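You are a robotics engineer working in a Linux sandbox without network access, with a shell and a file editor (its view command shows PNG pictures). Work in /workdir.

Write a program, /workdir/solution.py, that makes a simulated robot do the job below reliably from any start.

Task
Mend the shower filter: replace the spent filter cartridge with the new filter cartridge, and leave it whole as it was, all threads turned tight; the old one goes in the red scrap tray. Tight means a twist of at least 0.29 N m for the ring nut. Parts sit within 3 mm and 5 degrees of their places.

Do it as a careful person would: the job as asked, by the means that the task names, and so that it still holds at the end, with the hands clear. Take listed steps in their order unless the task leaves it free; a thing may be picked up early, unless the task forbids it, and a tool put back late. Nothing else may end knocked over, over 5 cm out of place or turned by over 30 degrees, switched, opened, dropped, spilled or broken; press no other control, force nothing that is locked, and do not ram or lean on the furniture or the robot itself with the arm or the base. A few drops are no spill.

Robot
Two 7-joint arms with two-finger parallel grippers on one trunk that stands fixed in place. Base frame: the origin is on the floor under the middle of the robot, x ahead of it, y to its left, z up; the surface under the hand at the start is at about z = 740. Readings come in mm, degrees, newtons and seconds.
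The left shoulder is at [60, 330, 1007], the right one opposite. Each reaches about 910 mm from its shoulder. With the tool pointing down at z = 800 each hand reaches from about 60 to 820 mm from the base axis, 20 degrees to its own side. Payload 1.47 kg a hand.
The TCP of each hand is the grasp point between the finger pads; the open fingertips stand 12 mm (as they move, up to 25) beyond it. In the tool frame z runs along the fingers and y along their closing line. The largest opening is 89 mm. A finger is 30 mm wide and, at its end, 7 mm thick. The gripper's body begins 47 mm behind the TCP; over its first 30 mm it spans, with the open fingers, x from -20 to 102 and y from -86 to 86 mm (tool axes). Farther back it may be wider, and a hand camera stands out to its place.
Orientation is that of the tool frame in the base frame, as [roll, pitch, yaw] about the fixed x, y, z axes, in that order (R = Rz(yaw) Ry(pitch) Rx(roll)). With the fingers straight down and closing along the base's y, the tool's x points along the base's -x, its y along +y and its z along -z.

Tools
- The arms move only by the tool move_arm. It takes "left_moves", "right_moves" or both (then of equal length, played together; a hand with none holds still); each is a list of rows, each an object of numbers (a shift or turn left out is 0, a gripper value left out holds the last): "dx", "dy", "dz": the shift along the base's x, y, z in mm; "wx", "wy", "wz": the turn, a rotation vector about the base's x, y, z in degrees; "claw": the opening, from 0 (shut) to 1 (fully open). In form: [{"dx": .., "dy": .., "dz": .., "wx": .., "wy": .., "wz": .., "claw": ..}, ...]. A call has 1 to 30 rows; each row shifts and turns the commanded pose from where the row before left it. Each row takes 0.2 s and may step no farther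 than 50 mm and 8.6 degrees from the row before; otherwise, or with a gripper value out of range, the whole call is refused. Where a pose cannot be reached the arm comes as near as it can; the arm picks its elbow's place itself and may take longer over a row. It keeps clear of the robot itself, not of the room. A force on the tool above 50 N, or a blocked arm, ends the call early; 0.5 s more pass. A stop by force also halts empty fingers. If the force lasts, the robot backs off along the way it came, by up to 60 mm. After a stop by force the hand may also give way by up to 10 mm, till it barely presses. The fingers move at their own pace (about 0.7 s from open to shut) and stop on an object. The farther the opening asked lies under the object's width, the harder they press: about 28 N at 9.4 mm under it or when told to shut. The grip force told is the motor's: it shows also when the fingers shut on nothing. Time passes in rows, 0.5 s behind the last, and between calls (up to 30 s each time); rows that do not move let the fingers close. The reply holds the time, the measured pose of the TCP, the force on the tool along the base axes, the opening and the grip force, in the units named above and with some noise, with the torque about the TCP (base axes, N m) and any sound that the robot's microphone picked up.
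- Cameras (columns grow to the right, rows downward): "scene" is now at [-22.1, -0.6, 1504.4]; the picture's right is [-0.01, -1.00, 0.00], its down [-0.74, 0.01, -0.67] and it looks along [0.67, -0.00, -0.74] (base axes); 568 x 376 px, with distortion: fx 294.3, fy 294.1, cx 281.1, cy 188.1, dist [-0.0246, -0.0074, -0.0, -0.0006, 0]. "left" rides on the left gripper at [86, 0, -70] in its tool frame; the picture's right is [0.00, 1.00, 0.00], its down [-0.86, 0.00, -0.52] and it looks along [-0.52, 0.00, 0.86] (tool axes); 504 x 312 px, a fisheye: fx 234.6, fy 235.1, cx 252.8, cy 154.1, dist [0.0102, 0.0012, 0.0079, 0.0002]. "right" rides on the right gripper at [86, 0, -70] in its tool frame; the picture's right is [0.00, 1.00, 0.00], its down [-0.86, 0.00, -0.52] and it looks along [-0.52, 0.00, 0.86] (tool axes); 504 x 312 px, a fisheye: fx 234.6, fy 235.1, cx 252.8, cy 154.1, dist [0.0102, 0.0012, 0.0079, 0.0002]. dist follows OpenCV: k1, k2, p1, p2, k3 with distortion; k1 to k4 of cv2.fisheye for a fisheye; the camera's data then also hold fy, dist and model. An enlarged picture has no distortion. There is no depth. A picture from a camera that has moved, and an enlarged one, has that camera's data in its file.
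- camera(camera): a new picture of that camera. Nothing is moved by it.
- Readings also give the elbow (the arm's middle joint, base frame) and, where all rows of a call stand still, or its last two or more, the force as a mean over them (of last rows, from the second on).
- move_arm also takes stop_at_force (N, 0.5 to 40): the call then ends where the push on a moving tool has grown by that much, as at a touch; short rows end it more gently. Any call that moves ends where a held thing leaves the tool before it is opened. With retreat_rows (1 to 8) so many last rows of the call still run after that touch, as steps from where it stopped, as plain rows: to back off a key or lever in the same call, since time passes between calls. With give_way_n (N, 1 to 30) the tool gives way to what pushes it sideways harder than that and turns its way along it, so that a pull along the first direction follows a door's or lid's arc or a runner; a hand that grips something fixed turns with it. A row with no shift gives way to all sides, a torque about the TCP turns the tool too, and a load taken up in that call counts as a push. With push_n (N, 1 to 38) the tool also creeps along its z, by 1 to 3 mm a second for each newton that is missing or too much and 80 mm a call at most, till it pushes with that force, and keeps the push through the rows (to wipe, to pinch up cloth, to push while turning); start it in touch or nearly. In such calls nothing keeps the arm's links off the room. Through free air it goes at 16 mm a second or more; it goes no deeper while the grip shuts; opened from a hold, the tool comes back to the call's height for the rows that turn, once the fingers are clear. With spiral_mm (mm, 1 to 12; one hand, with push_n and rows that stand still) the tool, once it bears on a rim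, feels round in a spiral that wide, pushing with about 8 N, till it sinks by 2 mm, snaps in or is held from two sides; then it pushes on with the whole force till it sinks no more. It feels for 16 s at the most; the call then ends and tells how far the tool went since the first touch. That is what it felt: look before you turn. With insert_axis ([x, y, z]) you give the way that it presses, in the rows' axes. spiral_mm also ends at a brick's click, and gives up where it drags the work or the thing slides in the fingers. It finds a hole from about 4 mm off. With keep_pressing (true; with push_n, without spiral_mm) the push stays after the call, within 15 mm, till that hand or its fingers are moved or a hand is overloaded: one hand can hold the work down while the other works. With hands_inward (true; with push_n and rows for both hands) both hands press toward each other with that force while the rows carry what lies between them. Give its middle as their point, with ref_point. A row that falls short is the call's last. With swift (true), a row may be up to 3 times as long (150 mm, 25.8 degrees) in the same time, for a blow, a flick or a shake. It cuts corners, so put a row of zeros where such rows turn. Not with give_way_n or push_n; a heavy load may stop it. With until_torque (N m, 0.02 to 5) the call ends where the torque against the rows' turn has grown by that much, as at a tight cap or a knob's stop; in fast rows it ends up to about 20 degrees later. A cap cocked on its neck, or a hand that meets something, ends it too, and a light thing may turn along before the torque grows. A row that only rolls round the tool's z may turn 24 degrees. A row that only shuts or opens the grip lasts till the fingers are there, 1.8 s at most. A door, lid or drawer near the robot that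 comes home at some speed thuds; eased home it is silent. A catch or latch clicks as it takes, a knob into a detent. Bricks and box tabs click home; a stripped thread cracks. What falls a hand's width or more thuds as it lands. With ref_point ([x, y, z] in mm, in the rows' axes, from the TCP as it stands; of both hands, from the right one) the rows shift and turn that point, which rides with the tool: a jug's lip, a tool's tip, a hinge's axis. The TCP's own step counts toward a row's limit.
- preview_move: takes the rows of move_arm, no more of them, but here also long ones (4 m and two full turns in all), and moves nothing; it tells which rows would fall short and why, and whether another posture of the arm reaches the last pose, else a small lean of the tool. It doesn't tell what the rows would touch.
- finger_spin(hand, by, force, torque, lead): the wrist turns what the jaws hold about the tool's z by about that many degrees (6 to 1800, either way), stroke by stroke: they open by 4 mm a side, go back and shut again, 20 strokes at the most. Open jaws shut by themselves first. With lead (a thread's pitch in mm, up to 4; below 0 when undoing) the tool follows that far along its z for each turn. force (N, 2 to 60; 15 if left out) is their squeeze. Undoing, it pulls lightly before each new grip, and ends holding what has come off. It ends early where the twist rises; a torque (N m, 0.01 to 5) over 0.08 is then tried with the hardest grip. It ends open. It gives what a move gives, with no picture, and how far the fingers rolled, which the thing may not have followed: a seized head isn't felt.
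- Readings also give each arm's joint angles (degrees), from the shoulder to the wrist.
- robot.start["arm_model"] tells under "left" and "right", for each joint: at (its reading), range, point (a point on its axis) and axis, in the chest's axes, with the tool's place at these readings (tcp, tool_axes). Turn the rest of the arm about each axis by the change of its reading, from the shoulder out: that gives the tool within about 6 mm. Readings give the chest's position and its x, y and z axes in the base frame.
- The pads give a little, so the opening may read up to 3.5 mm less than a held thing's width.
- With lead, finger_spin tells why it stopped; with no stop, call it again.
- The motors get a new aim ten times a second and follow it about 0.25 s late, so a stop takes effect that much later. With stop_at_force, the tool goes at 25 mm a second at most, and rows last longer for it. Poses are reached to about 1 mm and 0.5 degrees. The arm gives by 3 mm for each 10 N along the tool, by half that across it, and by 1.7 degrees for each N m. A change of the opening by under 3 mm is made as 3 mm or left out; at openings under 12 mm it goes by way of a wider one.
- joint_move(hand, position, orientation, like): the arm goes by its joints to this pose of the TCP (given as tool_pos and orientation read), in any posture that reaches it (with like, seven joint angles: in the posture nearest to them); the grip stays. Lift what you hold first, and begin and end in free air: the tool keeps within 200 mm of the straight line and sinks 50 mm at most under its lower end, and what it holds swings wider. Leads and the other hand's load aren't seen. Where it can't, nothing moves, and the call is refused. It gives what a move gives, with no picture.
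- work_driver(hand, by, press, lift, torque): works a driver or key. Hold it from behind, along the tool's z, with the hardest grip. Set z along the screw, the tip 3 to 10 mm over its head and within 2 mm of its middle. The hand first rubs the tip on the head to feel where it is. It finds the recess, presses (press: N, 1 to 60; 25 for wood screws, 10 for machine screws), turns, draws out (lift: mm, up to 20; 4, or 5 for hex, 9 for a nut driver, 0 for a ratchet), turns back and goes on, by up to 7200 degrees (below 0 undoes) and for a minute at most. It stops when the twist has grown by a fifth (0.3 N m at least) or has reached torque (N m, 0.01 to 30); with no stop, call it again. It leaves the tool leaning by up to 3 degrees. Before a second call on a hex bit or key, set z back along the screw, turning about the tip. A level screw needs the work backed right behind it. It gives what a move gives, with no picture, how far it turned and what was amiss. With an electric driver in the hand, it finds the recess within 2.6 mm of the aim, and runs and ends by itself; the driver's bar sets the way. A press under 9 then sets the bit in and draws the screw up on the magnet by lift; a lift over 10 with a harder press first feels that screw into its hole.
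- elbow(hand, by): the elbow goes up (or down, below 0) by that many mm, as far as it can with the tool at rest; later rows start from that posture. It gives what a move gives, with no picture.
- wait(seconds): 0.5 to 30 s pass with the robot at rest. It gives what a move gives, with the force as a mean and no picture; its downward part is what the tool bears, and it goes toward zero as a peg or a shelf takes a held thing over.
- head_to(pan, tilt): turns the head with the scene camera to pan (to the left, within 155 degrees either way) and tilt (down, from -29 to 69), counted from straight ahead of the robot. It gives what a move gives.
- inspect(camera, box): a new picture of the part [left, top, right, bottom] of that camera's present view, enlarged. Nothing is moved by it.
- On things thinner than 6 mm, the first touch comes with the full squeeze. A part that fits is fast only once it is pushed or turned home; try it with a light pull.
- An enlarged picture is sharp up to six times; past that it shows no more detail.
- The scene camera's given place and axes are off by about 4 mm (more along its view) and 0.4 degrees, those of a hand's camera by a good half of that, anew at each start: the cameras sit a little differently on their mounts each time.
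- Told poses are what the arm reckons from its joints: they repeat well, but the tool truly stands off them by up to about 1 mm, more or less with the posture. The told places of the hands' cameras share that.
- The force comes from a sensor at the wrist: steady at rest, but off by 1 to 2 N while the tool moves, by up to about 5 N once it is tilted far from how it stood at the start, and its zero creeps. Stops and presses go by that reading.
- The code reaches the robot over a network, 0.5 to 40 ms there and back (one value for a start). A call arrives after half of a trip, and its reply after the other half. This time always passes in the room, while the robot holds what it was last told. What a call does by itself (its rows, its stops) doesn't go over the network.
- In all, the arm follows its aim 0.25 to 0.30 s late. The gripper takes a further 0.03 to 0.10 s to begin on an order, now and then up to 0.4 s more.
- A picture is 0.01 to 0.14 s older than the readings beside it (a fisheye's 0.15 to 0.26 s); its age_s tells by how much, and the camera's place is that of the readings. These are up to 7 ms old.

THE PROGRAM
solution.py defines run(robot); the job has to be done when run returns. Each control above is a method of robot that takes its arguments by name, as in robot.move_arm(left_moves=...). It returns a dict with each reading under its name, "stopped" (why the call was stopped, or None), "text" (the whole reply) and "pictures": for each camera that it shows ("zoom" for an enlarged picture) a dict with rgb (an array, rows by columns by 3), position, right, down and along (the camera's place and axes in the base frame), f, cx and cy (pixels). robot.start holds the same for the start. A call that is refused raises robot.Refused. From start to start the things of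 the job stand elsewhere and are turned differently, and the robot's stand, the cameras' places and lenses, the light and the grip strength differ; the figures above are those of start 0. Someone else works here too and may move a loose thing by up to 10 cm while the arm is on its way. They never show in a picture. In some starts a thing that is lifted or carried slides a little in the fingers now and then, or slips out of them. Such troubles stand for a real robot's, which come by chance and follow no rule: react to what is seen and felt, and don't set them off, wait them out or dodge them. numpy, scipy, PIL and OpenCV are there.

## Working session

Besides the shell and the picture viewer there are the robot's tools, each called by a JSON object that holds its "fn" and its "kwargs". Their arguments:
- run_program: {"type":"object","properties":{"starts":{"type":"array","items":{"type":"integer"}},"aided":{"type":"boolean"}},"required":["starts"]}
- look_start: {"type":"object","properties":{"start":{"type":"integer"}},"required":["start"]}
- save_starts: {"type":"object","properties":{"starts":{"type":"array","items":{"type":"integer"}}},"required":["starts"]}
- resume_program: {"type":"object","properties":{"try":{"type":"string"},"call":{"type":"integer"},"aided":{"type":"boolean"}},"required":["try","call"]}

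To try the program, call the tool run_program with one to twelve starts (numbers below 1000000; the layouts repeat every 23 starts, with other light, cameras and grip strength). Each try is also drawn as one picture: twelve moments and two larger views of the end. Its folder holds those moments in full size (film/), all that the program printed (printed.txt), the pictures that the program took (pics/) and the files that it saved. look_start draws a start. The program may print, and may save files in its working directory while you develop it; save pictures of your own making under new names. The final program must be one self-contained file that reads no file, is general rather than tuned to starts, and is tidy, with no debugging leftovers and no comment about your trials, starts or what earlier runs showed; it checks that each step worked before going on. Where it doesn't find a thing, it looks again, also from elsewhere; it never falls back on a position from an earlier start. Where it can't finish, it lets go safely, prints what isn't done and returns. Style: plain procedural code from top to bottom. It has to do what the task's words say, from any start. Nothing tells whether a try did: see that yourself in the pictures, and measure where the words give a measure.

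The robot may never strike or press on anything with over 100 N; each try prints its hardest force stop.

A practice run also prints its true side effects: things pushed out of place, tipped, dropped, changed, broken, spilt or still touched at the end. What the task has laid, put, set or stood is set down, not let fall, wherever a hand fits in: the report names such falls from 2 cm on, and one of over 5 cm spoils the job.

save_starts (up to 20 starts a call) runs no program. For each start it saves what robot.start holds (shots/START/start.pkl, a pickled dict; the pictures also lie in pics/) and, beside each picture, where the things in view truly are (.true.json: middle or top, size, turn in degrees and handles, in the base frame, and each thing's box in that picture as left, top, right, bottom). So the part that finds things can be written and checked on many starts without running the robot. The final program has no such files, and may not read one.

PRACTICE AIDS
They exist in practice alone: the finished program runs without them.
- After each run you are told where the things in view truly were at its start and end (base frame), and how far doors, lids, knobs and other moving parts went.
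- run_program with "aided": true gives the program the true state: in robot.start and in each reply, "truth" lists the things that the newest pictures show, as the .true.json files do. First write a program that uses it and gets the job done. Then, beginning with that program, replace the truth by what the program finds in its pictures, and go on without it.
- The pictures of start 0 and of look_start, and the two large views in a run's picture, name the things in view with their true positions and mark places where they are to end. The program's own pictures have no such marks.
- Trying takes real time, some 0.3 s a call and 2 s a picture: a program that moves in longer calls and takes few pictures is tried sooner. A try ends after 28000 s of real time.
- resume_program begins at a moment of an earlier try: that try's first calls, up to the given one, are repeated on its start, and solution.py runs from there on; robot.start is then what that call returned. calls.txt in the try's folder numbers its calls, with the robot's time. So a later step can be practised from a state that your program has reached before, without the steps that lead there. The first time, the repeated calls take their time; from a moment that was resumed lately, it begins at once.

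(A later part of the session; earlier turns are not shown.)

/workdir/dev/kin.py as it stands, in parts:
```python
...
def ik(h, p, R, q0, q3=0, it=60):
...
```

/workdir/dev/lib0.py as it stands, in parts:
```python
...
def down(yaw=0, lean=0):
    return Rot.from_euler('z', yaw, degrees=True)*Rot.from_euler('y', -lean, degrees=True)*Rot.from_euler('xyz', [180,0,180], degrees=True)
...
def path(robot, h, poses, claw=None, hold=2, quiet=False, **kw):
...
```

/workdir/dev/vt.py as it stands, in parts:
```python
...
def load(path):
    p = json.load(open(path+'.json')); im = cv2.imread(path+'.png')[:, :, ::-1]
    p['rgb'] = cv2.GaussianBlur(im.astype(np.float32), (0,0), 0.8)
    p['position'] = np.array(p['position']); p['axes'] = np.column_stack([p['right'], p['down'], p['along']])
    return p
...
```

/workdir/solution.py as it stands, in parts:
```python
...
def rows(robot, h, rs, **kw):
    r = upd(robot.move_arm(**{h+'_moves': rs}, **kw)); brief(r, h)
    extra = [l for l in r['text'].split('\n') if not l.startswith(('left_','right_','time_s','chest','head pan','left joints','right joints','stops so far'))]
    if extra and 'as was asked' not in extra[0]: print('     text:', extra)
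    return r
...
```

View /workdir/start0/pics/000_scene.png

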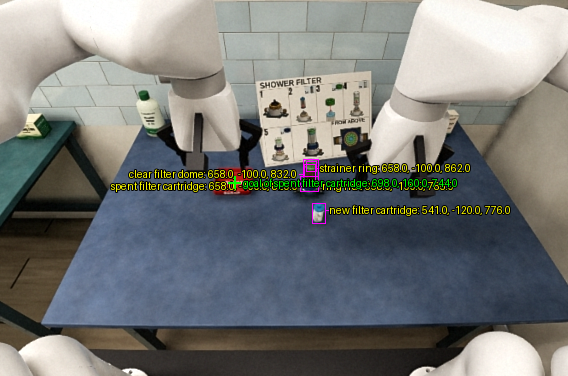

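```bash
cd /workdir; ls runs/003_start0 runs/003_start0/pics | head -60; ls shots/0 shots/0/pics; cat shots/0/pics/*scene.true.json | head -60; cat dev/sl.py
```

```text
runs/003_start0:
calls.txt
film
film.png
h_card.png
h_card_full.png
h_new.png
h_new_full.png
h_side.png
h_side_bot.png
h_side_bot_full.png
h_side_full.png
h_side_top.png
h_side_top_full.png
h_top.png
h_top_full.png
pics
printed.txt
sc_card.png
sc_card_full.png
sc_filter.png
sc_filter_full.png
solution.py

runs/003_start0/pics:
000_left.json
000_left.png
000_right.json
000_right.png
000_scene.json
000_scene.png
003_scene.json
003_scene.png
004_zoom.json
004_zoom.png
005_scene.json
005_scene.png
006_zoom.json
006_zoom.png
008_right.json
008_right.png
009_zoom.json
009_zoom.png
012_right.json
012_right.png
013_zoom.json
013_zoom.png
015_right.json
015_right.png
016_zoom.json
016_zoom.png
017_right.json
017_right.png
018_zoom.json
018_zoom.png
019_right.json
019_right.png
020_zoom.json
020_zoom.png
021_right.json
shots/0:
pics
start.pkl

shots/0/pics:
000_left.json
000_left.png
000_left.true.json
000_right.json
000_right.png
000_right.true.json
000_scene.json
000_scene.png
000_scene.true.json
{"time_s": 0.0, "things": [{"name": "new filter cartridge", "centre": [541.0, -120.0, 776.0], "size": [32.0, 32.0, 72.0], "yaw": -98.0, "tilt": 0, "foot_top_z": [740.0, 812.0], "box": [312, 203, 325, 223]}, {"name": "strainer ring", "centre": [658.0, -100.0, 862.0], "size": [33.0, 33.0, 14.0], "yaw": -90.0, "tilt": 0, "foot_top_z": [855.0, 869.0], "box": [306, 161, 316, 171]}, {"name": "clear filter dome", "centre": [658.0, -100.0, 832.0], "size": [49.0, 49.0, 93.0], "yaw": -90.0, "tilt": 0, "foot_top_z": [786.0, 879.0], "box": [303, 159, 318, 186]}, {"name": "ring nut", "centre": [658.0, -100.0, 785.0], "size": [58.0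, 58.0, 18.0], "yaw": -90.0, "tilt": 0, "foot_top_z": [776.0, 794.0], "box": [300, 176, 318, 191]}, {"name": "spent filter cartridge", "centre": [658.0, -100.0, 829.0], "size": [32.0, 32.0, 72.0], "yaw": -90.0, "tilt": 0, "foot_top_z": [793.0, 865.0], "box": [304, 164, 315, 185]}, {"name": "scrap", "top": [698.0, 160.0, 744.0], "size": [124.0, 104.0], "yaw": -90.0}]}import glob,sys,re,numpy as np
for f in sorted(glob.glob('runs/%s_*/log.txt'%sys.argv[1])):
    L=open(f).read().split('\n'); print(f,len(L)); ref=None; prev=None
    for l in L:
        m=re.match(r'(\w+) t=(\S+) \[(.*?)\] (\d+) .* rel \[(.*?)\] w (\S+)',l)
        if not m:
            if l: print('   ',l[:200])
            continue
        rel=np.array(m[5].split(),float); c=np.array(m[3].split(','),float)
        odd = int(m[4])>2
        if m[1]=='shut': ref=rel
        if m[1] in('up','carry','down') and np.linalg.norm(rel-ref)>1.5: odd=True
        if m[1] in('hover','at') and (abs(rel[1])>3 or prev is not None and np.linalg.norm(c-prev)>3): odd=True
        prev=c
        if odd: print('   ',l)
```

```bash
cd /workdir; cat > dev/lay.py <<'E'
import json, glob, pickle, numpy as np
for s in range(23):
    d = {}
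    for f in glob.glob(f'/workdir/shots/{s}/pics/*.true.json')+glob.glob(f'/workdir/shots/{s}/*.true.json'):
        t = json.load(open(f)); t = t['things'] if isinstance(t, dict) else t
        for x in t: d[x['name']] = x
    st = pickle.load(open(f'/workdir/shots/{s}/start.pkl','rb'))
    g = lambda n: [int(v) for v in d[n]['centre'][:2]] if n in d and 'centre' in d[n] else None
    print(s, 'F', g('ring nut'), 'N', g('new filter cartridge'), 'T', g('red scrap tray'), 'L', st['left_tool_pos'], 'R', st['right_tool_pos'], st['chest position'], [k for k in d if k not in ('ring nut','new filter cartridge','red scrap tray','clear filter dome','strainer ring','spent filter cartridge','scrap')])
E
python3 dev/lay.py
```

```text
0 F [658, -100] N [541, -120] T None L [375.4, 111.2, 1137.5] R [340.4, -194.1, 1124.2] [-0.1, 0.1, 1007.0] []
1 F [658, -50] N [584, -243] T None L [373.0, 118.9, 1099.4] R [363.2, -146.3, 1096.6] [-0.2, 0.0, 1007.1] []
2 F [708, 100] N [683, -28] T None L [407.1, 219.6, 1054.7] R [386.5, -66.4, 1139.4] [-0.0, 0.0, 1007.0] []
3 F [658, -100] N [694, -258] T None L [384.4, 72.9, 1089.4] R [339.7, -195.0, 1117.4] [0.1, -0.0, 1006.9] []
4 F [658, 100] N [753, -70] T None L [395.4, 240.4, 1065.6] R [386.0, -66.1, 1148.3] [-0.0, 0.0, 1007.1] []
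5 F [658, 0] N [619, -207] T [698, 260] L [438.2, 233.5, 1060.2] R [355.5, -165.2, 1116.3] [-0.0, -0.1, 1006.8] []
6 F [658, 100] N [548, -92] T None L [410.8, 212.2, 1070.7] R [375.2, -112.0, 1149.0] [-0.0, -0.1, 1007.0] []
7 F [708, -150] N [820, -86] T None L [375.3, 112.1, 1116.8] R [350.5, -175.1, 1113.5] [-0.1, -0.0, 1006.9] []
8 F [658, 100] N [737, -18] T None L [378.0, 265.6, 1110.7] R [384.7, -73.9, 1056.5] [-0.0, 0.1, 1007.0] []
9 F [708, 100] N [687, 209] T None L [349.4, 304.1, 1113.9] R [378.8, -99.6, 1128.4] [-0.3, -0.1, 1006.9] []
10 F [658, -100] N [587, -195] T None L [373.1, 119.4, 1082.5] R [344.8, -186.3, 1117.5] [0.1, 0.1, 1006.8] []
11 F [658, 100] N [560, 57] T None L [373.8, 272.8, 1099.4] R [387.4, -57.4, 1077.4] [0.1, 0.2, 1007.0] []
12 F [658, -100] N [749, -31] T None L [378.4, 98.4, 1116.7] R [420.0, -195.0, 1061.8] [0.1, -0.0, 1006.9] []
13 F [658, 0] N [623, -231] T None L [353.0, 169.4, 1141.3] R [431.8, -168.0, 1062.2] [0.1, -0.0, 1007.1] []
14 F [708, -150] N [571, -159] T None L [372.2, 120.8, 1069.6] R [389.1, -250.3, 1054.0] [0.1, 0.2, 1007.1] []
15 F [658, 0] N [537, 53] T None L [401.8, 229.7, 1095.4] R [382.2, -86.8, 1095.0] [-0.0, 0.0, 1007.0] []
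16 F [658, 0] N [625, -160] T None L [364.2, 142.6, 1143.1] R [360.9, -151.1, 1113.9] [-0.1, 0.1, 1006.8] []
17 F [658, 0] N [731, -230] T [698, 260] L [438.8, 146.2, 1053.4] R [372.1, -122.7, 1081.4] [0.0, -0.2, 1007.0] []
18 F [658, 100] N [718, -63] T None L [345.3, 183.0, 1148.8] R [490.7, -120.2, 1042.6] [-0.2, -0.2, 1007.1] []
19 F [658, -100] N [736, -369] T [698, 160] L [434.3, 158.5, 1066.1] R [331.8, -207.4, 1125.2] [0.2, -0.0, 1007.0] []
20 F [658, -100] N [602, -205] T None L [381.8, 89.0, 1116.1] R [384.3, -257.5, 1097.7] [-0.2, -0.1, 1007.1] []
21 F [658, 50] N [622, -81] T None L [359.2, 157.2, 1141.8] R [453.4, -93.0, 1046.1] [0.0, -0.2, 1007.1] []
22 F [658, -100] N [662, -220] T None L [383.4, 79.6, 1144.2] R [379.5, -265.6, 1132.4] [-0.0, 0.1, 1006.9] []
```

```bash
cd /workdir; python3 -c "
import cv2, numpy as np
a=cv2.imread('runs/003_start0/h_card.png'); b=cv2.imread('runs/003_start0/sc_card.png'); print(a.shape,b.shape)
a=cv2.resize(a[::-1,::-1],None,fx=1.5,fy=1.5); b=cv2.resize(b,(int(b.shape[1]*a.shape[0]/b.shape[0]),a.shape[0]))
cv2.imwrite('m0.png',np.hstack([a,b]))
ims=[cv2.imread(f'runs/008_start12/pics/{n}_zoom.png')[::-1,::-1] for n in (186,200,221,229,242,246)]
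cv2.imwrite('m1.png',np.vstack([np.hstack(ims[:3]),np.hstack(ims[3:])]))
"
```

```text
(504, 504, 3) (377, 568, 3)
```

View /workdir/m0.png

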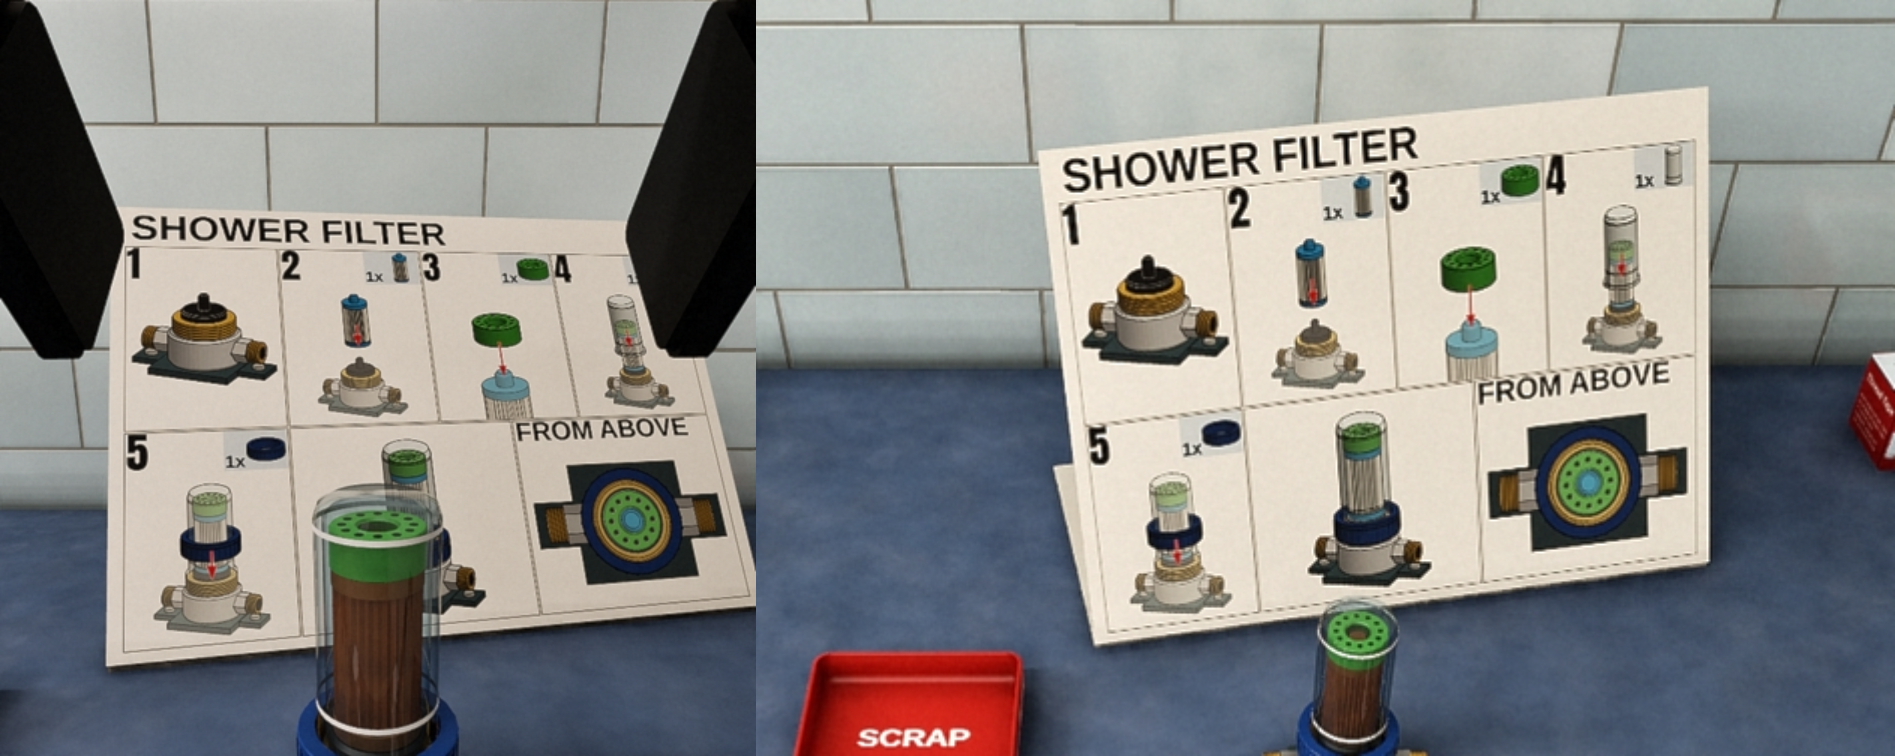

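View /workdir/m1.png

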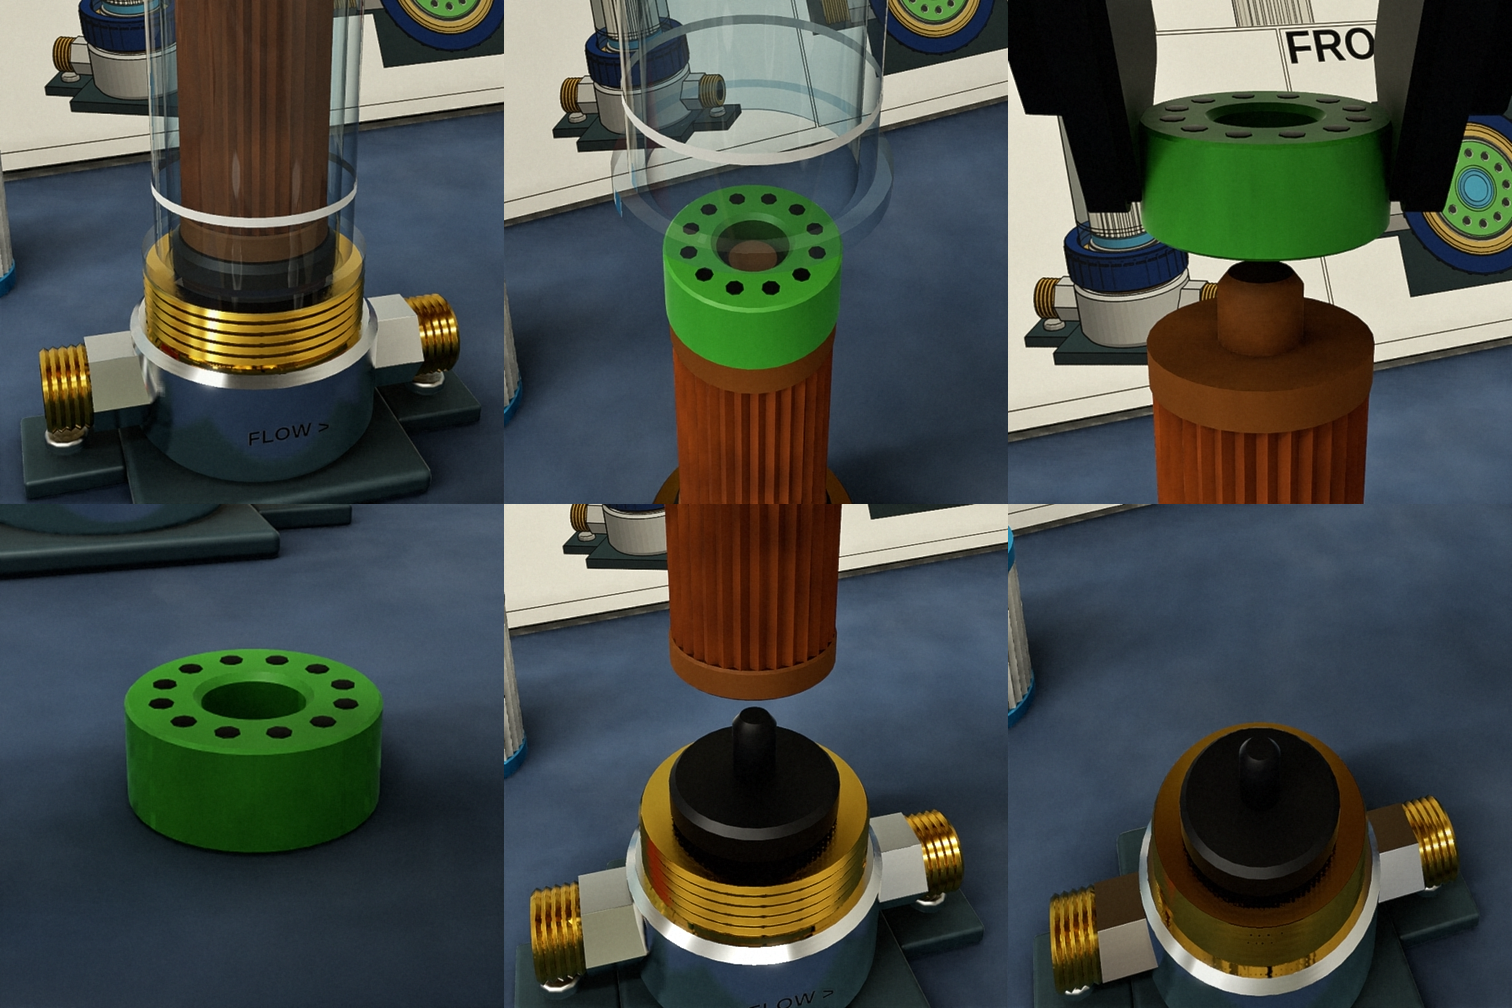

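```bash
cd /workdir; python3 dev/sl.py 012; tail -n 12 runs/012_start5/calls.txt | cut -c1-260; ls runs/012_start5 runs/012_start5/film; cat runs/012_start5/printed.txt | tail -5; python3 - <<'E'
import pickle, numpy as np
st=pickle.load(open('/workdir/shots/0/start.pkl','rb'))
print(st.keys())
for k,v in st['arm_model']['right'].items(): print(k, v)
print({k:(v if k!='rgb' else v.shape) for k,v in st['pictures']['scene'].items()})
print({k:(v if k!='rgb' else v.shape) for k,v in st['pictures']['right'].items()})
E
```

```text
runs/012_start1/log.txt 28
    carry t=15.7 [500.0, -31.0, 901.0] 0 [32.0, 32.0, 72.0] rel [12.3 -0.8 31. ] w 31.6
runs/012_start10/log.txt 28
runs/012_start11/log.txt 28
runs/012_start13/log.txt 9
         text: ['heard: thud', 'stopped in row 10 (right hand): the held thing left the tool; the commanded pose is now the measured one']
    carry t=17.3 [545.0, -113.0, 756.0] 90 [32.0, 32.0, 72.0] rel [141.8  68.5 118.1] w 15.1
    lost t=17.3 [545.0, -113.0, 756.0] 90 [32.0, 32.0, 72.0] rel [141.8  68.5 118.1] w 15.1
runs/012_start14/log.txt 28
runs/012_start15/log.txt 28
runs/012_start16/log.txt 9
         text: ['heard: thud', 'stopped in row 4 (right hand): the held thing left the tool; the commanded pose is now the measured one']
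    carry t=16.2 [584.0, -95.0, 757.0] 92 [32.0, 32.0, 72.0] rel [ 51.1   6.7 180.1] w 14.7
    lost t=16.2 [470.0, -78.0, 756.0] 90 [32.0, 32.0, 72.0] rel [145.8   7.5 114.5] w 14.7
runs/012_start3/log.txt 28
runs/012_start5/log.txt 8
         text: ['heard: thud', 'stopped in row 4 (right hand): the held thing left the tool; the commanded pose is now the measured one']
    carry t=13.0 [604.0, -107.0, 759.0] 90 [32.0, 32.0, 72.0] rel [ 76.6  43.  158.8] w 14.4
    lost t=13.0 [604.0, -111.0, 756.0] 90 [32.0, 32.0, 72.0] rel [ 77.9  39.  161.6] w 14.4
runs/012_start6/log.txt 9
         text: ['heard: thud', 'stopped in row 10 (right hand): the held thing left the tool; the commanded pose is now the measured one']
    carry t=15.9 [561.0, -86.0, 767.0] 74 [32.0, 32.0, 72.0] rel [131.6  97.4 111.2] w 15.2
    lost t=15.9 [561.0, -80.0, 756.0] 90 [32.0, 32.0, 72.0] rel [139.7 103.  119. ] w 15.2
3 4.5 s move_arm
4 4.5 s camera
5 7.5 s move_arm
6 7.5 s camera
7 9.1 s move_arm
8 9.1 s camera
9 11.8 s move_arm
10 11.8 s camera
11 13.0 s move_arm
12 13.0 s camera
13 16.5 s wait
14 16.5 s camera
runs/012_start5:
calls.txt
film
film.png
log.txt
pics
printed.txt
solution.py

runs/012_start5/film:
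00_0s.png
01_0s.png
02_0s.png
03_0s.png
04_0s.png
05_7s.png
06_7s.png
07_13s.png
08_13s.png
09_13s.png
10_17s.png
11_17s.png
dict_keys(['stopped', 'text', 'time_s', 'left_tool_pos', 'left_orientation', 'left_wrist_force', 'left_ft_torque', 'left_gripper_width', 'left_gripper_force', 'left_joint angles', 'left_elbow', 'right_tool_pos', 'right_orientation', 'right_wrist_force', 'right_ft_torque', 'right_gripper_width', 'right_gripper_force', 'right_joint angles', 'right_elbow', 'chest position', 'chest axes', 'head pan, tilt', 'pictures', 'arm_model'])
at [63.72, -35.46, -24.75, 118.97, -14.09, 93.81, -137.83]
range [[-175.0, 175.0], [-116.0, 118.0], [-175.0, 175.0], [-3.0, 181.0], [-175.0, 175.0], [-95.0, 178.0], [-175.0, 175.0]]
point [[60.0, -330.0, 0.0], [60.0, -330.0, 0.0], [-15.3, -482.4, 238.6], [21.6, -457.3, 266.3], [283.8, -245.2, 364.1], [283.8, -245.2, 364.1], [340.1, -194.2, 267.1]]
axis [[0.0, 0.0, 1.0], [-0.8967, 0.4427, 0.0], [-0.2568, -0.5202, 0.8145], [-0.6633, 0.7078, 0.2429], [0.7393, 0.67, 0.0665], [-0.6715, 0.741, 0.0001], [-0.0001, 0.0, -1.0]]
slides [False, False, False, False, False, False, False]
tcp [340.1, -194.2, 117.3]
tool_axes [[-1.0, -0.0003, 0.0001], [-0.0003, 1.0, 0.0], [-0.0001, 0.0, -1.0]]
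{'position': array([-2.2100e+01, -6.0000e-01,  1.5044e+03]), 'right': array([-0.0072, -1.    ,  0.    ]), 'down': array([-0.7394,  0.0053, -0.6732]), 'along': array([ 0.6732, -0.0048, -0.7394]), 'f': 294.3, 'cx': 281.1, 'cy': 188.1, 'fy': 294.1, 'dist': array([-0.0246, -0.0074, -0.    , -0.0006,  0.    ]), 'model': 'radial', 'age_s': 0.018, 'rgb': (376, 568, 3)}
{'position': array([ 255.1, -194.1, 1193.9]), 'right': array([-2.e-04,  1.e+00,  2.e-04]), 'down': array([0.8567, 0.    , 0.5159]), 'along': array([ 5.159e-01,  3.000e-04, -8.567e-01]), 'f': 234.6, 'cx': 252.8, 'cy': 154.1, 'fy': 235.1, 'dist': array([0.0102, 0.0012, 0.0079, 0.0002]), 'model': 'fisheye', 'age_s': 0.167, 'rgb': (312, 504, 3)}
```

View /workdir/runs/008_start12/film.png

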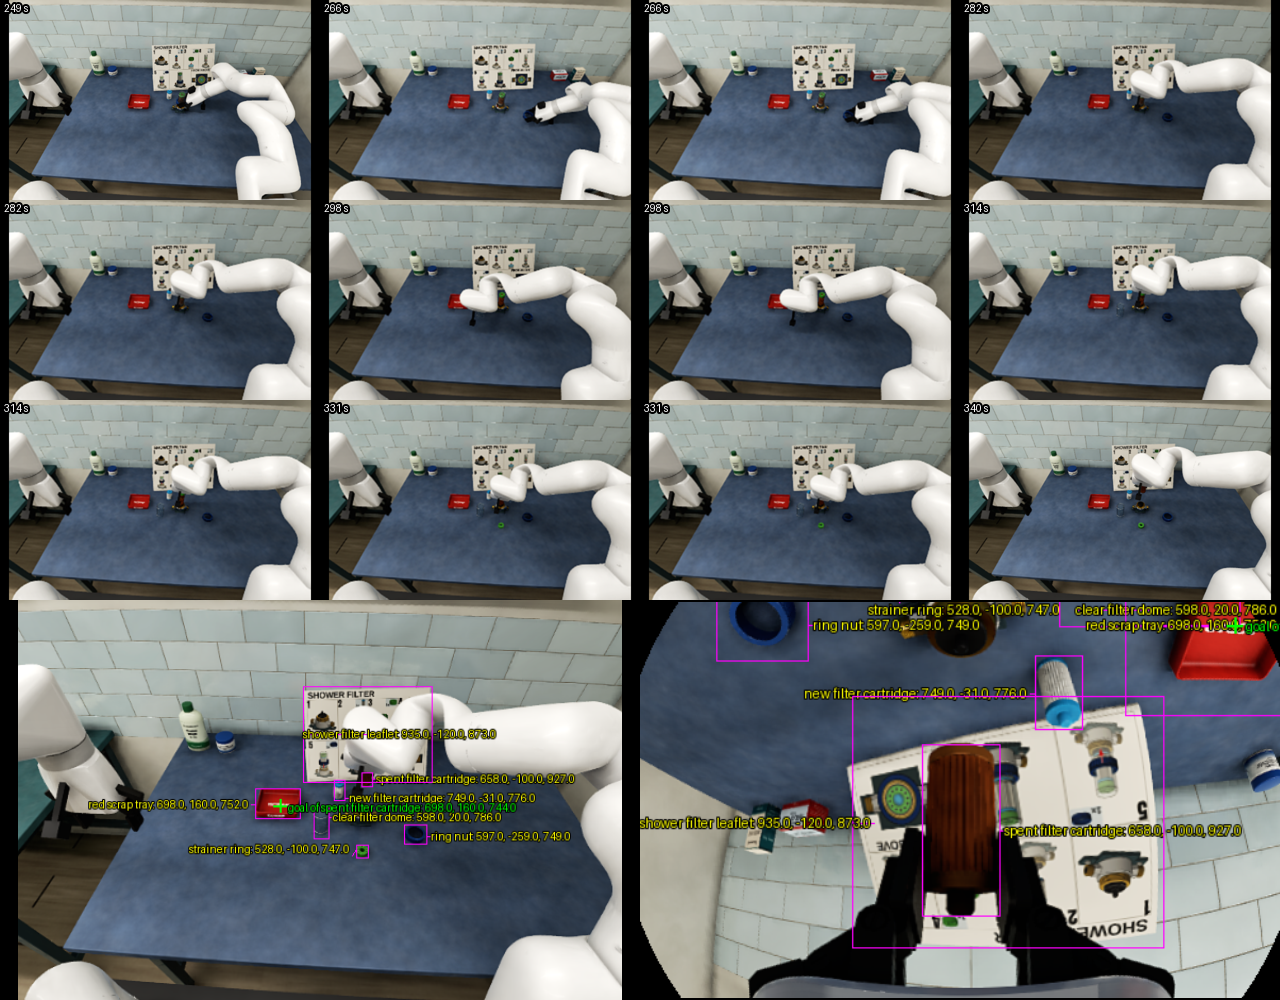

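```bash
cd /workdir; cat > src/a_head.py <<'E'
"""Replaces the cartridge of the shower filter, using the scene camera, the hand cameras and touch.

Lengths are in mm, angles in degrees. A pose of a hand is [x, y, z, heading, lean]: the fingers close
level and across the heading, and point down and, by the lean, along the heading.
A part is told by the middle of its foot and by its axis, which points from the foot to the top.
"""
import cv2
import numpy as np
from scipy.spatial.transform import Rotation

UP = np.array([0.0, 0.0, 1.0])
SIDE = {'left': 1, 'right': -1}
TABLE_GUESS = 740.0

# seat: the foot's height over the table in the whole filter; holds: where the pads may grip, over the foot.
PARTS = {
    'old': dict(label='spent cartridge', radius=16.0, height=72, seat=53, holds=(42, 25, 54)),
    'new': dict(label='new cartridge', radius=16.0, height=72, seat=53, holds=(42, 25, 54)),
    'strainer': dict(label='strainer ring', radius=16.5, height=14, seat=115, holds=(18, 7)),
    'dome': dict(label='clear dome', radius=21.5, height=93, seat=46, holds=(54, 36, 68)),
    'nut': dict(label='ring nut', radius=29.0, height=18, seat=36, holds=(20.5, 9)),
}
BUILD_ORDER = ['new', 'strainer', 'dome', 'nut']
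PITCH = 1.4
TIGHT = 0.48


# ---------------------------------------------------------------- geometry

def unit(v):
    return v / np.maximum(np.linalg.norm(v, axis=-1, keepdims=True), 1e-9)


def ramp(x, low, high):
    return np.clip((x - low) / (high - low), 0, 1)


def wrap(angle):
    return (angle + 180) % 360 - 180


def level(heading):
    """The level direction of a heading."""
    a = np.radians(heading)
    return np.stack([np.cos(a), np.sin(a), 0 * a], -1)


def heading_of(v):
    return np.degrees(np.arctan2(v[..., 1], v[..., 0]))


def tilt_of(axis):
    return np.degrees(np.arccos(np.clip(axis[2], -1, 1)))


def frame_of(axis):
    """A right-handed frame whose third column is the axis."""
    first = unit(np.cross([0, 1, 0] if abs(axis[2]) > 0.7 else UP, axis))
    return np.column_stack([first, np.cross(axis, first), axis])


def middle_of(name, foot, axis):
    return foot + axis * PARTS[name]['height'] / 2


def body_of(name, foot, axis):
    """Points on the mantle of a part."""
    part = PARTS[name]
    ring = part['radius'] * level(np.arange(0, 360, 30)) @ frame_of(axis).T
    return np.vstack([foot + ring + axis * z for z in np.linspace(0, part['height'], 2 + part['height'] // 30)])


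def tool_axes(pose):
    return Rotation.from_euler('ZY', [pose[3], -pose[4]], degrees=True).as_matrix() * [-1, 1, -1]


def raised(pose, by):
    return pose + [0, 0, by, 0, 0]


def finger_tip(width):
    """How far the fingertips stand beyond the TCP at that opening."""
    return np.sqrt(55 ** 2 - (width / 2 - 9) ** 2) - 30


def hand_points(width):
    """Points on the fingers, palm, camera and wrist, in the tool frame."""
    half, tip = width / 2, finger_tip(width)
    fingers = [(half, tip), (half + 7, tip), (half, tip - 25), (half + 14, tip - 25), (half + 42, tip - 52),
               (half + 42, -77)]
    points = [(x, side * y, z) for y, z in fingers for x in (-15, 0, 15) for side in (-1, 1)]
    points += [(x, y, -47) for x in (-20, 20) for y in (-40, -20, 0, 20, 40)]
    points += [(x, y, z) for x, z in ((60, -55), (97, -66), (102, -95)) for y in (-24, 0, 24)]
    points += [(x, y, z) for x, y, _ in 45 * level(np.arange(0, 360, 45)) for z in (-100, -150, -200, -250)]
    return np.array(points)


def shoulder(hand):
    return np.array([60.0, 330.0 * SIDE[hand], 1007.0])


def twist_of(hand, pose):
    """The heading against the line from the shoulder. The wrist can turn from just over 0 to just under 360."""
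    return (SIDE[hand] * (pose[3] - heading_of(pose[:3] - shoulder(hand))) + 5) % 360 - 5


def twisted(hand, point, twist):
    """The heading that has that twist at that point."""
    return heading_of(point - shoulder(hand)) + SIDE[hand] * twist


def spare_reach(hand, pose):
    along = tool_axes(pose)[:, 2]
    arm = pose[:3] - 247 * along - shoulder(hand)
    return 649 - np.hypot(arm @ along, np.linalg.norm(np.cross(arm, along)) - 76)

E
cat > /tmp/reach.py <<'E'
import sys; sys.path.insert(0,'/workdir/dev'); sys.path.insert(0,'/workdir/src')
from a_head import *
from kin import ik, fk
from lib0 import down
# compare formula with IK, and list joint angles over twist/lean
np.set_printoptions(precision=0, suppress=True, linewidth=170)
for C in ([520,-100,770],[658,-100,800],[740,0,800]):
  for lean in (45,20,0,-20,-45):
    q=[20,20,0,90,-30,60,-130]; out=[]
    for tw in (15,30,60,90,120,150,180):
        pose=np.r_[C, twisted('right',np.array(C,float),tw), lean]
        best=None
        for q0 in (q,[20,20,0,90,-30,60,tw-180],[20,30,0,100,30,90,tw-180],[20,30,0,100,-80,40,tw-110]):
            a=ik('right',pose[:3],down(pose[3],lean),q0)
            if a is not None and a[5]>0 and 0<a[3]<170: best=a;break
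        out.append('%d:%d %s'%(tw,spare_reach('right',pose), None if best is None else best[3:]))
    print(C,lean,' | '.join(out))
E
python3 /tmp/reach.py
```

```text
[520, -100, 770] 45 15:338 [ 130. -145.   19.  -23.] | 30:326 [ 131. -117.   27.  -35.] | 60:265 [124. -77.  44. -42.] | 90:177 [107. -49.  63. -40.] | 120:93 [ 84. -31.  83. -33.] | 150:34 [ 60. -16. 101. -19.] | 180:13 [ 47.  -0. 111.   0.]
[520, -100, 770] 20 15:286 [ 133.  -36.    7. -133.] | 30:277 [ 131.  -44.   14. -110.] | 60:246 [124. -40.  29. -82.] | 90:203 [115. -30.  43. -61.] | 120:161 [105. -20.  56. -41.] | 150:132 [ 97. -10.  64. -21.] | 180:121 [94. -0. 67. -0.]
[520, -100, 770] 0 15:210 [ 118.    0.   36. -165.] | 30:210 [ 118.    0.   36. -150.] | 60:210 [ 118.    0.   36. -120.] | 90:210 [118.   0.  36. -90.] | 120:210 [118.   0.  36. -60.] | 150:210 [118.   0.  36. -30.] | 180:210 [118.   0.  36.  -0.]
[520, -100, 770] -20 15:123 [  95.    5.   66. -170.] | 30:132 [  97.   10.   64. -159.] | 60:161 [ 105.   20.   56. -139.] | 90:203 [ 115.   30.   43. -119.] | 120:246 [124.  40.  29. -98.] | 150:277 [131.  44.  14. -70.] | 180:289 [136.   0.   3.  -0.]
[520, -100, 770] -45 15:19 [  51.    8.  108. -170.] | 30:34 [  60.   16.  101. -161.] | 60:93 [  84.   31.   83. -147.] | 90:177 [ 107.   49.   63. -140.] | 120:265 [ 124.   76.   44. -138.] | 150:326 [ 131.  117.   27. -145.] | 180:340 [ 129.  180.   16. -180.]
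[658, -100, 800] 45 15:223 [ 106. -117.   10.  -54.] | 30:210 [108. -95.  22. -61.] | 60:148 [ 97. -65.  47. -61.] | 90:59 [ 70. -45.  75. -56.] | 120:-27 None | 150:-90 None | 180:-112 None
[658, -100, 800] 20 15:161 [ 105.  -14.   22. -152.] | 30:152 [ 103.  -23.   27. -129.] | 60:121 [ 93. -27.  42. -96.] | 90:77 [ 79. -23.  59. -71.] | 120:35 [ 61. -17.  77. -49.] | 150:4 [ 36.  -9.  94. -26.] | 180:-6 None
[658, -100, 800] 0 15:82 [  82.    0.   55. -165.] | 30:82 [  82.    0.   55. -150.] | 60:82 [  82.    0.   55. -120.] | 90:82 [ 82.   0.  55. -90.] | 120:82 [ 82.   0.  55. -60.] | 150:82 [ 82.   0.  55. -30.] | 180:82 [82.  0. 55. -0.]
[658, -100, 800] -20 15:-3 None | 30:4 [  36.    9.   94. -154.] | 60:35 [  61.   17.   77. -131.] | 90:77 [  79.   23.   59. -109.] | 120:121 [ 93.  27.  42. -84.] | 150:152 [103.  23.  27. -51.] | 180:164 [107.   0.  20.  -0.]
[658, -100, 800] -45 15:-107 None | 30:-90 None | 60:-27 None | 90:59 [  70.   45.   75. -124.] | 120:148 [  97.   65.   47. -119.] | 150:210 [ 108.   95.   22. -119.] | 180:227 None
[740, 0, 800] 45 15:110 [ 82. -76.   9. -95.] | 30:96 [ 80. -71.  23. -87.] | 60:36 [ 58. -54.  55. -79.] | 90:-52 None | 120:-140 None | 150:-204 None | 180:-228 None
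[740, 0, 800] 20 15:46 [  66.   -9.   39. -158.] | 30:37 [  62.  -15.   44. -138.] | 60:6 [  39.  -20.   64. -107.] | 90:-36 None | 120:-79 None | 150:-110 None | 180:-121 None
[740, 0, 800] 0 15:-32 None | 30:-32 None | 60:-32 None | 90:-32 None | 120:-32 None | 150:-32 None | 180:-32 None
[740, 0, 800] -20 15:-118 None | 30:-110 None | 60:-79 None | 90:-36 None | 120:6 [ 39.  20.  64. -73.] | 150:37 [ 62.  15.  44. -42.] | 180:49 [68.  0. 37. -0.]
[740, 0, 800] -45 15:-221 None | 30:-204 None | 60:-140 None | 90:-52 None | 120:36 [  58.   54.   55. -101.] | 150:96 [ 80.  71.  23. -93.] | 180:114 None
```

```bash
cd /workdir; ls src; tail -n 12 src/a_head.py; python3 - <<'E'
import json
print(json.load(open('/workdir/runs/003_start0/pics/004_zoom.json')))
print(json.load(open('/workdir/runs/008_start12/pics/186_zoom.json')))
E
ls runs/012_start5/pics | head -20; cat runs/012_start5/pics/014_*true.json 2>/dev/null | head -c 1500
```

```text
a_head.py
vision.py


def twisted(hand, point, twist):
    """The heading that has that twist at that point."""
    return heading_of(point - shoulder(hand)) + SIDE[hand] * twist


def spare_reach(hand, pose):
    along = tool_axes(pose)[:, 2]
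    arm = pose[:3] - 247 * along - shoulder(hand)
    return 649 - np.hypot(arm @ along, np.linalg.norm(np.cross(arm, along)) - 76)

{'position': [-22.1, -0.6, 1504.4], 'right': [-0.0076, -1.0, 0.0], 'down': [-0.7394, 0.0056, -0.6732], 'along': [0.6732, -0.0051, -0.7394], 'f': 1380.9, 'cx': 147.9, 'cy': 264.0, 'age_s': 0.035}
{'position': [485.2, -54.1, 880.4], 'right': [0.2586, 0.966, -0.003], 'down': [0.391, -0.1018, 0.9147], 'along': [0.8833, -0.2378, -0.404], 'f': 933.5, 'cx': 251.1, 'cy': 308.5, 'age_s': 0.183}
000_left.json
000_left.png
000_right.json
000_right.png
000_scene.json
000_scene.png
001_scene.json
001_scene.png
004_right.json
004_right.png
007_right.json
007_right.png
009_right.json
009_right.png
011_right.json
011_right.png
014_right.json
014_right.png
016_right.json
016_right.png
```

```bash
cd /workdir; cat > src/b_vision.py <<'E'

# ---------------------------------------------------------------- pictures

# Each part is round. Its profile runs from the foot outward and up, as (radius, height, 1 where
# the surface from there to the next point has the part's colour).
CARTRIDGE = [(4.5, 0, 1), (16, 0.01, 1), (16, 5, 1), (15, 5.01, 0), (15, 57, 1), (16, 57.01, 1), (16, 62, 1),
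             (6.5, 62.01, 1), (6.5, 70, 1), (4.5, 72, 1), (0, 72.01, 1)]
PROFILE = {
    'new': CARTRIDGE,
    'old': [(r, z, 1) for r, z, _ in CARTRIDGE],
    'strainer': [(7.2, 0, 1), (16, 0.01, 1), (16.5, 0.5, 1), (16.5, 13.5, 1), (16, 14, 1), (7.2, 13.99, 1), (7.2, 0, 1)],
    'nut': [(24.5, 0, 1), (28, 0.01, 1), (28.8, 1, 1), (28.8, 17, 1), (28, 18, 1), (24.5, 17.99, 1), (24.5, 0, 1)],
    'dome': [(21.5, 0, 0), (21.5, 15.3, 1), (21.5, 16.8, 0), (21.5, 84, 1), (21.5, 85.5, 0), (21.5, 88, 0)],
}
GRID = np.stack(np.meshgrid(np.arange(300, 1050, 3.0), np.arange(-600, 600, 3.0), indexing='ij'), -1)


def project(pic, points):
    """Pixels of points in an enlarged picture."""
    d = (points - pic['eye']) @ pic['axes']
    return d[..., :2] / np.maximum(d[..., 2:], 1.0) * pic['f'] + pic['centre']


def sample(image, pixels):
    """The picture's values at those pixels, and zero beside it."""
    grid = np.asarray(pixels, np.float32).reshape(len(pixels), -1, 2)
    values = cv2.remap(image, grid[..., 0], grid[..., 1], cv2.INTER_LINEAR)
    return values.reshape(np.shape(pixels)[:-1] + image.shape[2:])


def colour_map(pic, name):
    """How well each pixel matches the colour of that thing, from 0 to 1."""
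    r, g, b = np.moveaxis(pic['rgb'] + 4, -1, 0)
    if name == 'strainer':
        return ramp(g / np.maximum(r, b), 1.1, 1.5)
    if name == 'new':
        return ramp(g / r, 1.45, 2.0) * ramp(g / b, 0.5, 0.62) * ramp(b / g, 0.9, 1.1)
    if name == 'nut':
        return ramp(b / g, 1.6, 2.2) * ramp(b / r, 2.0, 3.0)
    if name == 'old':
        return ramp(r / g, 1.15, 1.5) * ramp(r / b, 1.3, 1.9) * ramp(r / g, 4.0, 3.0)
    if name == 'tray':
        return ramp(r / g, 2.2, 3.0) * ramp(r / b, 2.0, 2.8)
    if name == 'table':
        return ramp(b / r, 1.15, 1.3) * ramp(b / r, 2.8, 2.3) * ramp(b / g, 1.05, 1.15)
    return ramp(r - cv2.GaussianBlur(r, (0, 0), 5), 3, 15)


def top_view(pics, name, height):
    """The colour map over GRID, as it would be for flat things at that height."""
    points = np.dstack([GRID, np.full(GRID.shape[:2], height)])
    return np.max([sample(colour_map(pic, name), project(pic, points)) for pic in pics], 0)


def first_hit(name, eye, directions):
    """Casts rays, given in the part's frame, at its profile: 1 on its colour, 0 elsewhere on it, -1 on a miss."""
    profile = np.array(PROFILE[name], float)
    r0, z0, colour = profile[:-1].T
    r1, z1, _ = profile[1:].T
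    slope = (r1 - r0) / (z1 - z0)
    d = directions[:, None, :]
    k0, k1 = r0 + slope * (eye[2] - z0), slope * d[..., 2]
    a = d[..., 0] ** 2 + d[..., 1] ** 2 - k1 ** 2
    b = d[..., 0] * eye[0] + d[..., 1] * eye[1] - k0 * k1
    c = eye[0] ** 2 + eye[1] ** 2 - k0 ** 2
    root = np.sqrt(np.maximum(b * b - a * c, 0))
    t = np.stack([(-b - root) / a, (-b + root) / a])
    share = (eye[2] + t * d[..., 2] - z0) / (z1 - z0)
    t = np.where((root > 0) & (t > 0) & (share >= 0) & (share <= 1), t, np.inf).min(0)
    return np.where(np.isfinite(t.min(1)), colour[t.argmin(1)], -1)


def outline(name, foot, axis, eye):
    """The points at which the part's colour ends as seen from eye, and the directions out of it there."""
    frame = frame_of(axis)
    eye = (eye - foot) @ frame
    profile = np.array(PROFILE[name], float)[:, :2]
    points, tangents = [], []
    for r, z in profile:
        angles = np.linspace(0, 360, int(3 * r), endpoint=False)
        points.append(r * level(angles) + UP * z)
        tangents.append(level(angles + 90))
    for (r0, z0), (r1, z1) in zip(profile[:-1], profile[1:]):
        if r0 == r1 and abs(z1 - z0) > 3 and r0 < np.hypot(*eye[:2]):
            heights = np.linspace(z0, z1, int(abs(z1 - z0) / 1.5) + 2)[1:-1]
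            for side in (-1, 1):
                angle = heading_of(eye) + side * np.degrees(np.arccos(r0 / np.hypot(*eye[:2])))
                points.append(r0 * level(angle) + np.outer(heights, UP))
                tangents.append(np.tile(UP, (len(heights), 1)))
    points = np.vstack(points)
    across = unit(np.cross(np.vstack(tangents), points - eye))
    one, other = (first_hit(name, eye, points + step * across - eye) == 1 for step in (-0.08, 0.08))
    outward = across * np.where(one, 1, -1)[:, None]
    return foot + points[one != other] @ frame.T, outward[one != other] @ frame.T


def find_edges(pic, colour, pixels, normals, reach):
    """Along each normal, the offset (pixels) of the best edge out of the colour, and its quality from 0 to 1."""
    step = max(0.7, reach / 14)
    t = np.arange(-reach - 4 * step, reach + 4.5 * step, step)
    grid = pixels[:, None] + normals[:, None] * t[:, None]
    match, rgb = sample(colour, grid), sample(pic['rgb'], grid)
    drop = np.maximum(match[:, :-6] - match[:, 6:], 0)
    contrast = np.linalg.norm(rgb[:, 4:-2] - rgb[:, 2:-4], axis=-1)
    t = t[3:-3]
    best = np.clip((drop * contrast * np.exp(-(t / reach) ** 2)).argmax(1), 1, len(t) - 2)
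    rows = np.arange(len(best))
    near = contrast[rows[:, None], best[:, None] + [-1, 0, 1]]
    shift = np.clip((near[:, 0] - near[:, 2]) / np.minimum(2 * (near @ [1, -2, 1]), -1e-3), -1, 1)
    inside = ((pixels > 3) & (pixels < np.array(colour.shape[::-1]) - 4)).all(1)
    return t[best] + shift * step, ramp(drop[rows, best], 0.1, 0.5) * inside


def fit(pic, name, foot, axis, reach=8.0):
    """Fits a part's outline to a picture. Returns the foot, the axis and the share of the outline that was seen."""
    colour = colour_map(pic, name)
    drift, firm = np.zeros(5), 1 / np.array([20, 20, 20, 0.3, 0.3]) ** 2
    for span in np.geomspace(reach, 0.9, 9):
        frame, middle = frame_of(axis), middle_of(name, foot, axis)
        points, outward = outline(name, foot, axis, pic['eye'])
        pixels = project(pic, points)
        normals = project(pic, points + outward) - pixels
        scale = np.maximum(np.linalg.norm(normals, axis=1), 1e-3)
        offset, quality = find_edges(pic, colour, pixels, unit(normals), np.clip(span * np.median(scale), 2.5, 200))
        gap = offset / scale
        slopes = np.column_stack([outward, np.cross(points - middle, outward) @ frame[:, :2]])
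        change = np.zeros(5)
        for width in np.array([1.5, 0.7, 0.4, 0.3]) * span:
            weight = quality / (1 + ((gap - slopes @ change) / width) ** 2) ** 2 / (0.3 * span) ** 2
            change = np.linalg.solve(slopes.T @ (slopes * weight[:, None]) + np.diag(firm),
                                     slopes.T @ (weight * gap) - firm * drift)
        drift += change
        axis = Rotation.from_rotvec(frame[:, :2] @ change[3:]).apply(axis)
        foot = middle + change[:3] - axis * PARTS[name]['height'] / 2
    return foot, axis, np.mean(quality * (abs(gap) < max(0.5, 1.5 / np.median(scale))))

E
cat > src/c_motion.py <<'E'

# ---------------------------------------------------------------- moving the hands

def read_frame(job, hand):
    """The measured place and axes of the tool."""
    reply = job['reply']
    axes = Rotation.from_euler('xyz', reply[hand + '_orientation'], degrees=True).as_matrix()
    return np.array(reply[hand + '_tool_pos'], float), axes


def read_pose(job, hand):
    place, axes = read_frame(job, hand)
    heading = heading_of(axes[:, 1]) - 90
    return np.r_[place, heading, np.degrees(np.arctan2(axes[:, 2] @ level(heading), -axes[2, 2]))]


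def read_width(job, hand):
    return job['reply'][hand + '_gripper_width']


def play(job, hand, rows, **stops):
    """Plays rows. Returns False if one of the given stops ended them, and raises at any other trouble."""
    for first in range(0, len(rows), 30):
        job['reply'] = job['robot'].move_arm(**{hand + '_moves': rows[first:first + 30]}, **stops)
        stopped, held = job['reply']['stopped'], job['held']
        if held and ('left the tool' in (stopped or '') or read_width(job, hand) < 2 * held['radius'] - 6):
            job['held'] = None
            raise RuntimeError(f"the {held['label']} slipped out of the fingers")
        if stopped and stops:
            return False
        if stopped or 'out of reach' in job['reply']['text']:
            raise RuntimeError(f"the {hand} hand did not get there ({stopped or 'out of reach'})")
    return True


def follow(job, hand, poses, mm=25.0, degrees=7.0, **stops):
    """Moves through the poses in rows of at most so many mm and degrees."""
    place, axes = read_frame(job, hand)
    rows = []
    for pose in poses:
        shift = pose[:3] - place
        turn = Rotation.from_matrix(tool_axes(pose) @ axes.T).as_rotvec(degrees=True)
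        count = int(max(np.linalg.norm(shift) / mm, np.linalg.norm(turn) / degrees)) + 1
        rows += [dict(zip(('dx', 'dy', 'dz', 'wx', 'wy', 'wz'), (np.r_[shift, turn] / count).tolist()))] * count
        place, axes = pose[:3], tool_axes(pose)
    return play(job, hand, rows + [{'dz': 0}], **stops)


def set_jaws(job, hand, width):
    play(job, hand, [{'claw': float(np.clip(width / 89, 0, 1))}, {'dz': 0}])


def obstacles(job, without=None):
    """All that stands on the table, as upright cylinders: x, y, radius and the height of the top."""
    x, y, table = job['filter']
    things = [(x, y, 29, table + 32), (x, y, 24.5, table + 46), (x, y, 17, table + 53), (x, y, 5, table + 65),
              (x, y, 52, table + 7)]
    for side in (-1, 1):
        things += [(x, y + side * 42, 17, table + 29), (x, y + side * 46, 24, table + 10)]
    if job['tray'] is not None:
        things += [(*(job['tray'] + 72 * level(angle))[:2], 22, table + 27) for angle in range(0, 360, 30)]
    for name, part in job['parts'].items():
        if name != without and part['at'] != 'lost':
            radius, top = PARTS[name]['radius'], body_of(name, part['foot'], part['axis'])[:, 2].max()
            doubt = 0 if part['at'] == 'filter' else 5
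            for z in np.linspace(0, PARTS[name]['height'], 1 if tilt_of(part['axis']) < 5 else 4):
                things.append((*(part['foot'] + part['axis'] * z)[:2], radius + doubt, top))
    return np.vstack([things, job['clutter']])


def side_gaps(points, things):
    return np.linalg.norm(points[:, None, :2] - things[:, :2], axis=-1) - things[:, 2]


def carried_points(job, hand):
    """Points on the hand and on what it holds, in the tool frame."""
    points, held = hand_points(read_width(job, hand)), job['held']
    return np.vstack([points, body_of(held['name'], held['foot'], held['axis'])]) if held else points


def safe_height(job, pose, points, things):
    """The TCP's height at which these points pass over everything. An empty hand stays above all loose parts."""
    points = points @ tool_axes(pose).T + [pose[0], pose[1], 0]
    tops = np.where(side_gaps(points, things) < 14, things[:, 3], 0).max(1)
    return np.max(np.maximum(tops, job['filter'][2] + (0 if job['held'] else 92)) + 18 - points[:, 2])


def travel(job, hand, goal):
    """Takes the hand to the goal, or as low over it as is safe. A load is kept low over what it passes."""
    start = read_pose(job, hand)
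    twists = twist_of(hand, start), twist_of(hand, goal)
    count = 2 + int(max(np.linalg.norm(goal[:2] - start[:2]) / 15, abs(twists[1] - twists[0]) / 5,
                        abs(goal[4] - start[4]) / 5))
    poses = np.linspace(start, goal, count)
    poses[:, 3] = twisted(hand, poses[:, :3], np.linspace(*twists, count))
    points, things = carried_points(job, hand), obstacles(job, job['held'] and job['held']['name'])
    needed = np.array([safe_height(job, pose, points, things) for pose in poses])
    steps = abs(np.subtract.outer(range(count), range(count)))
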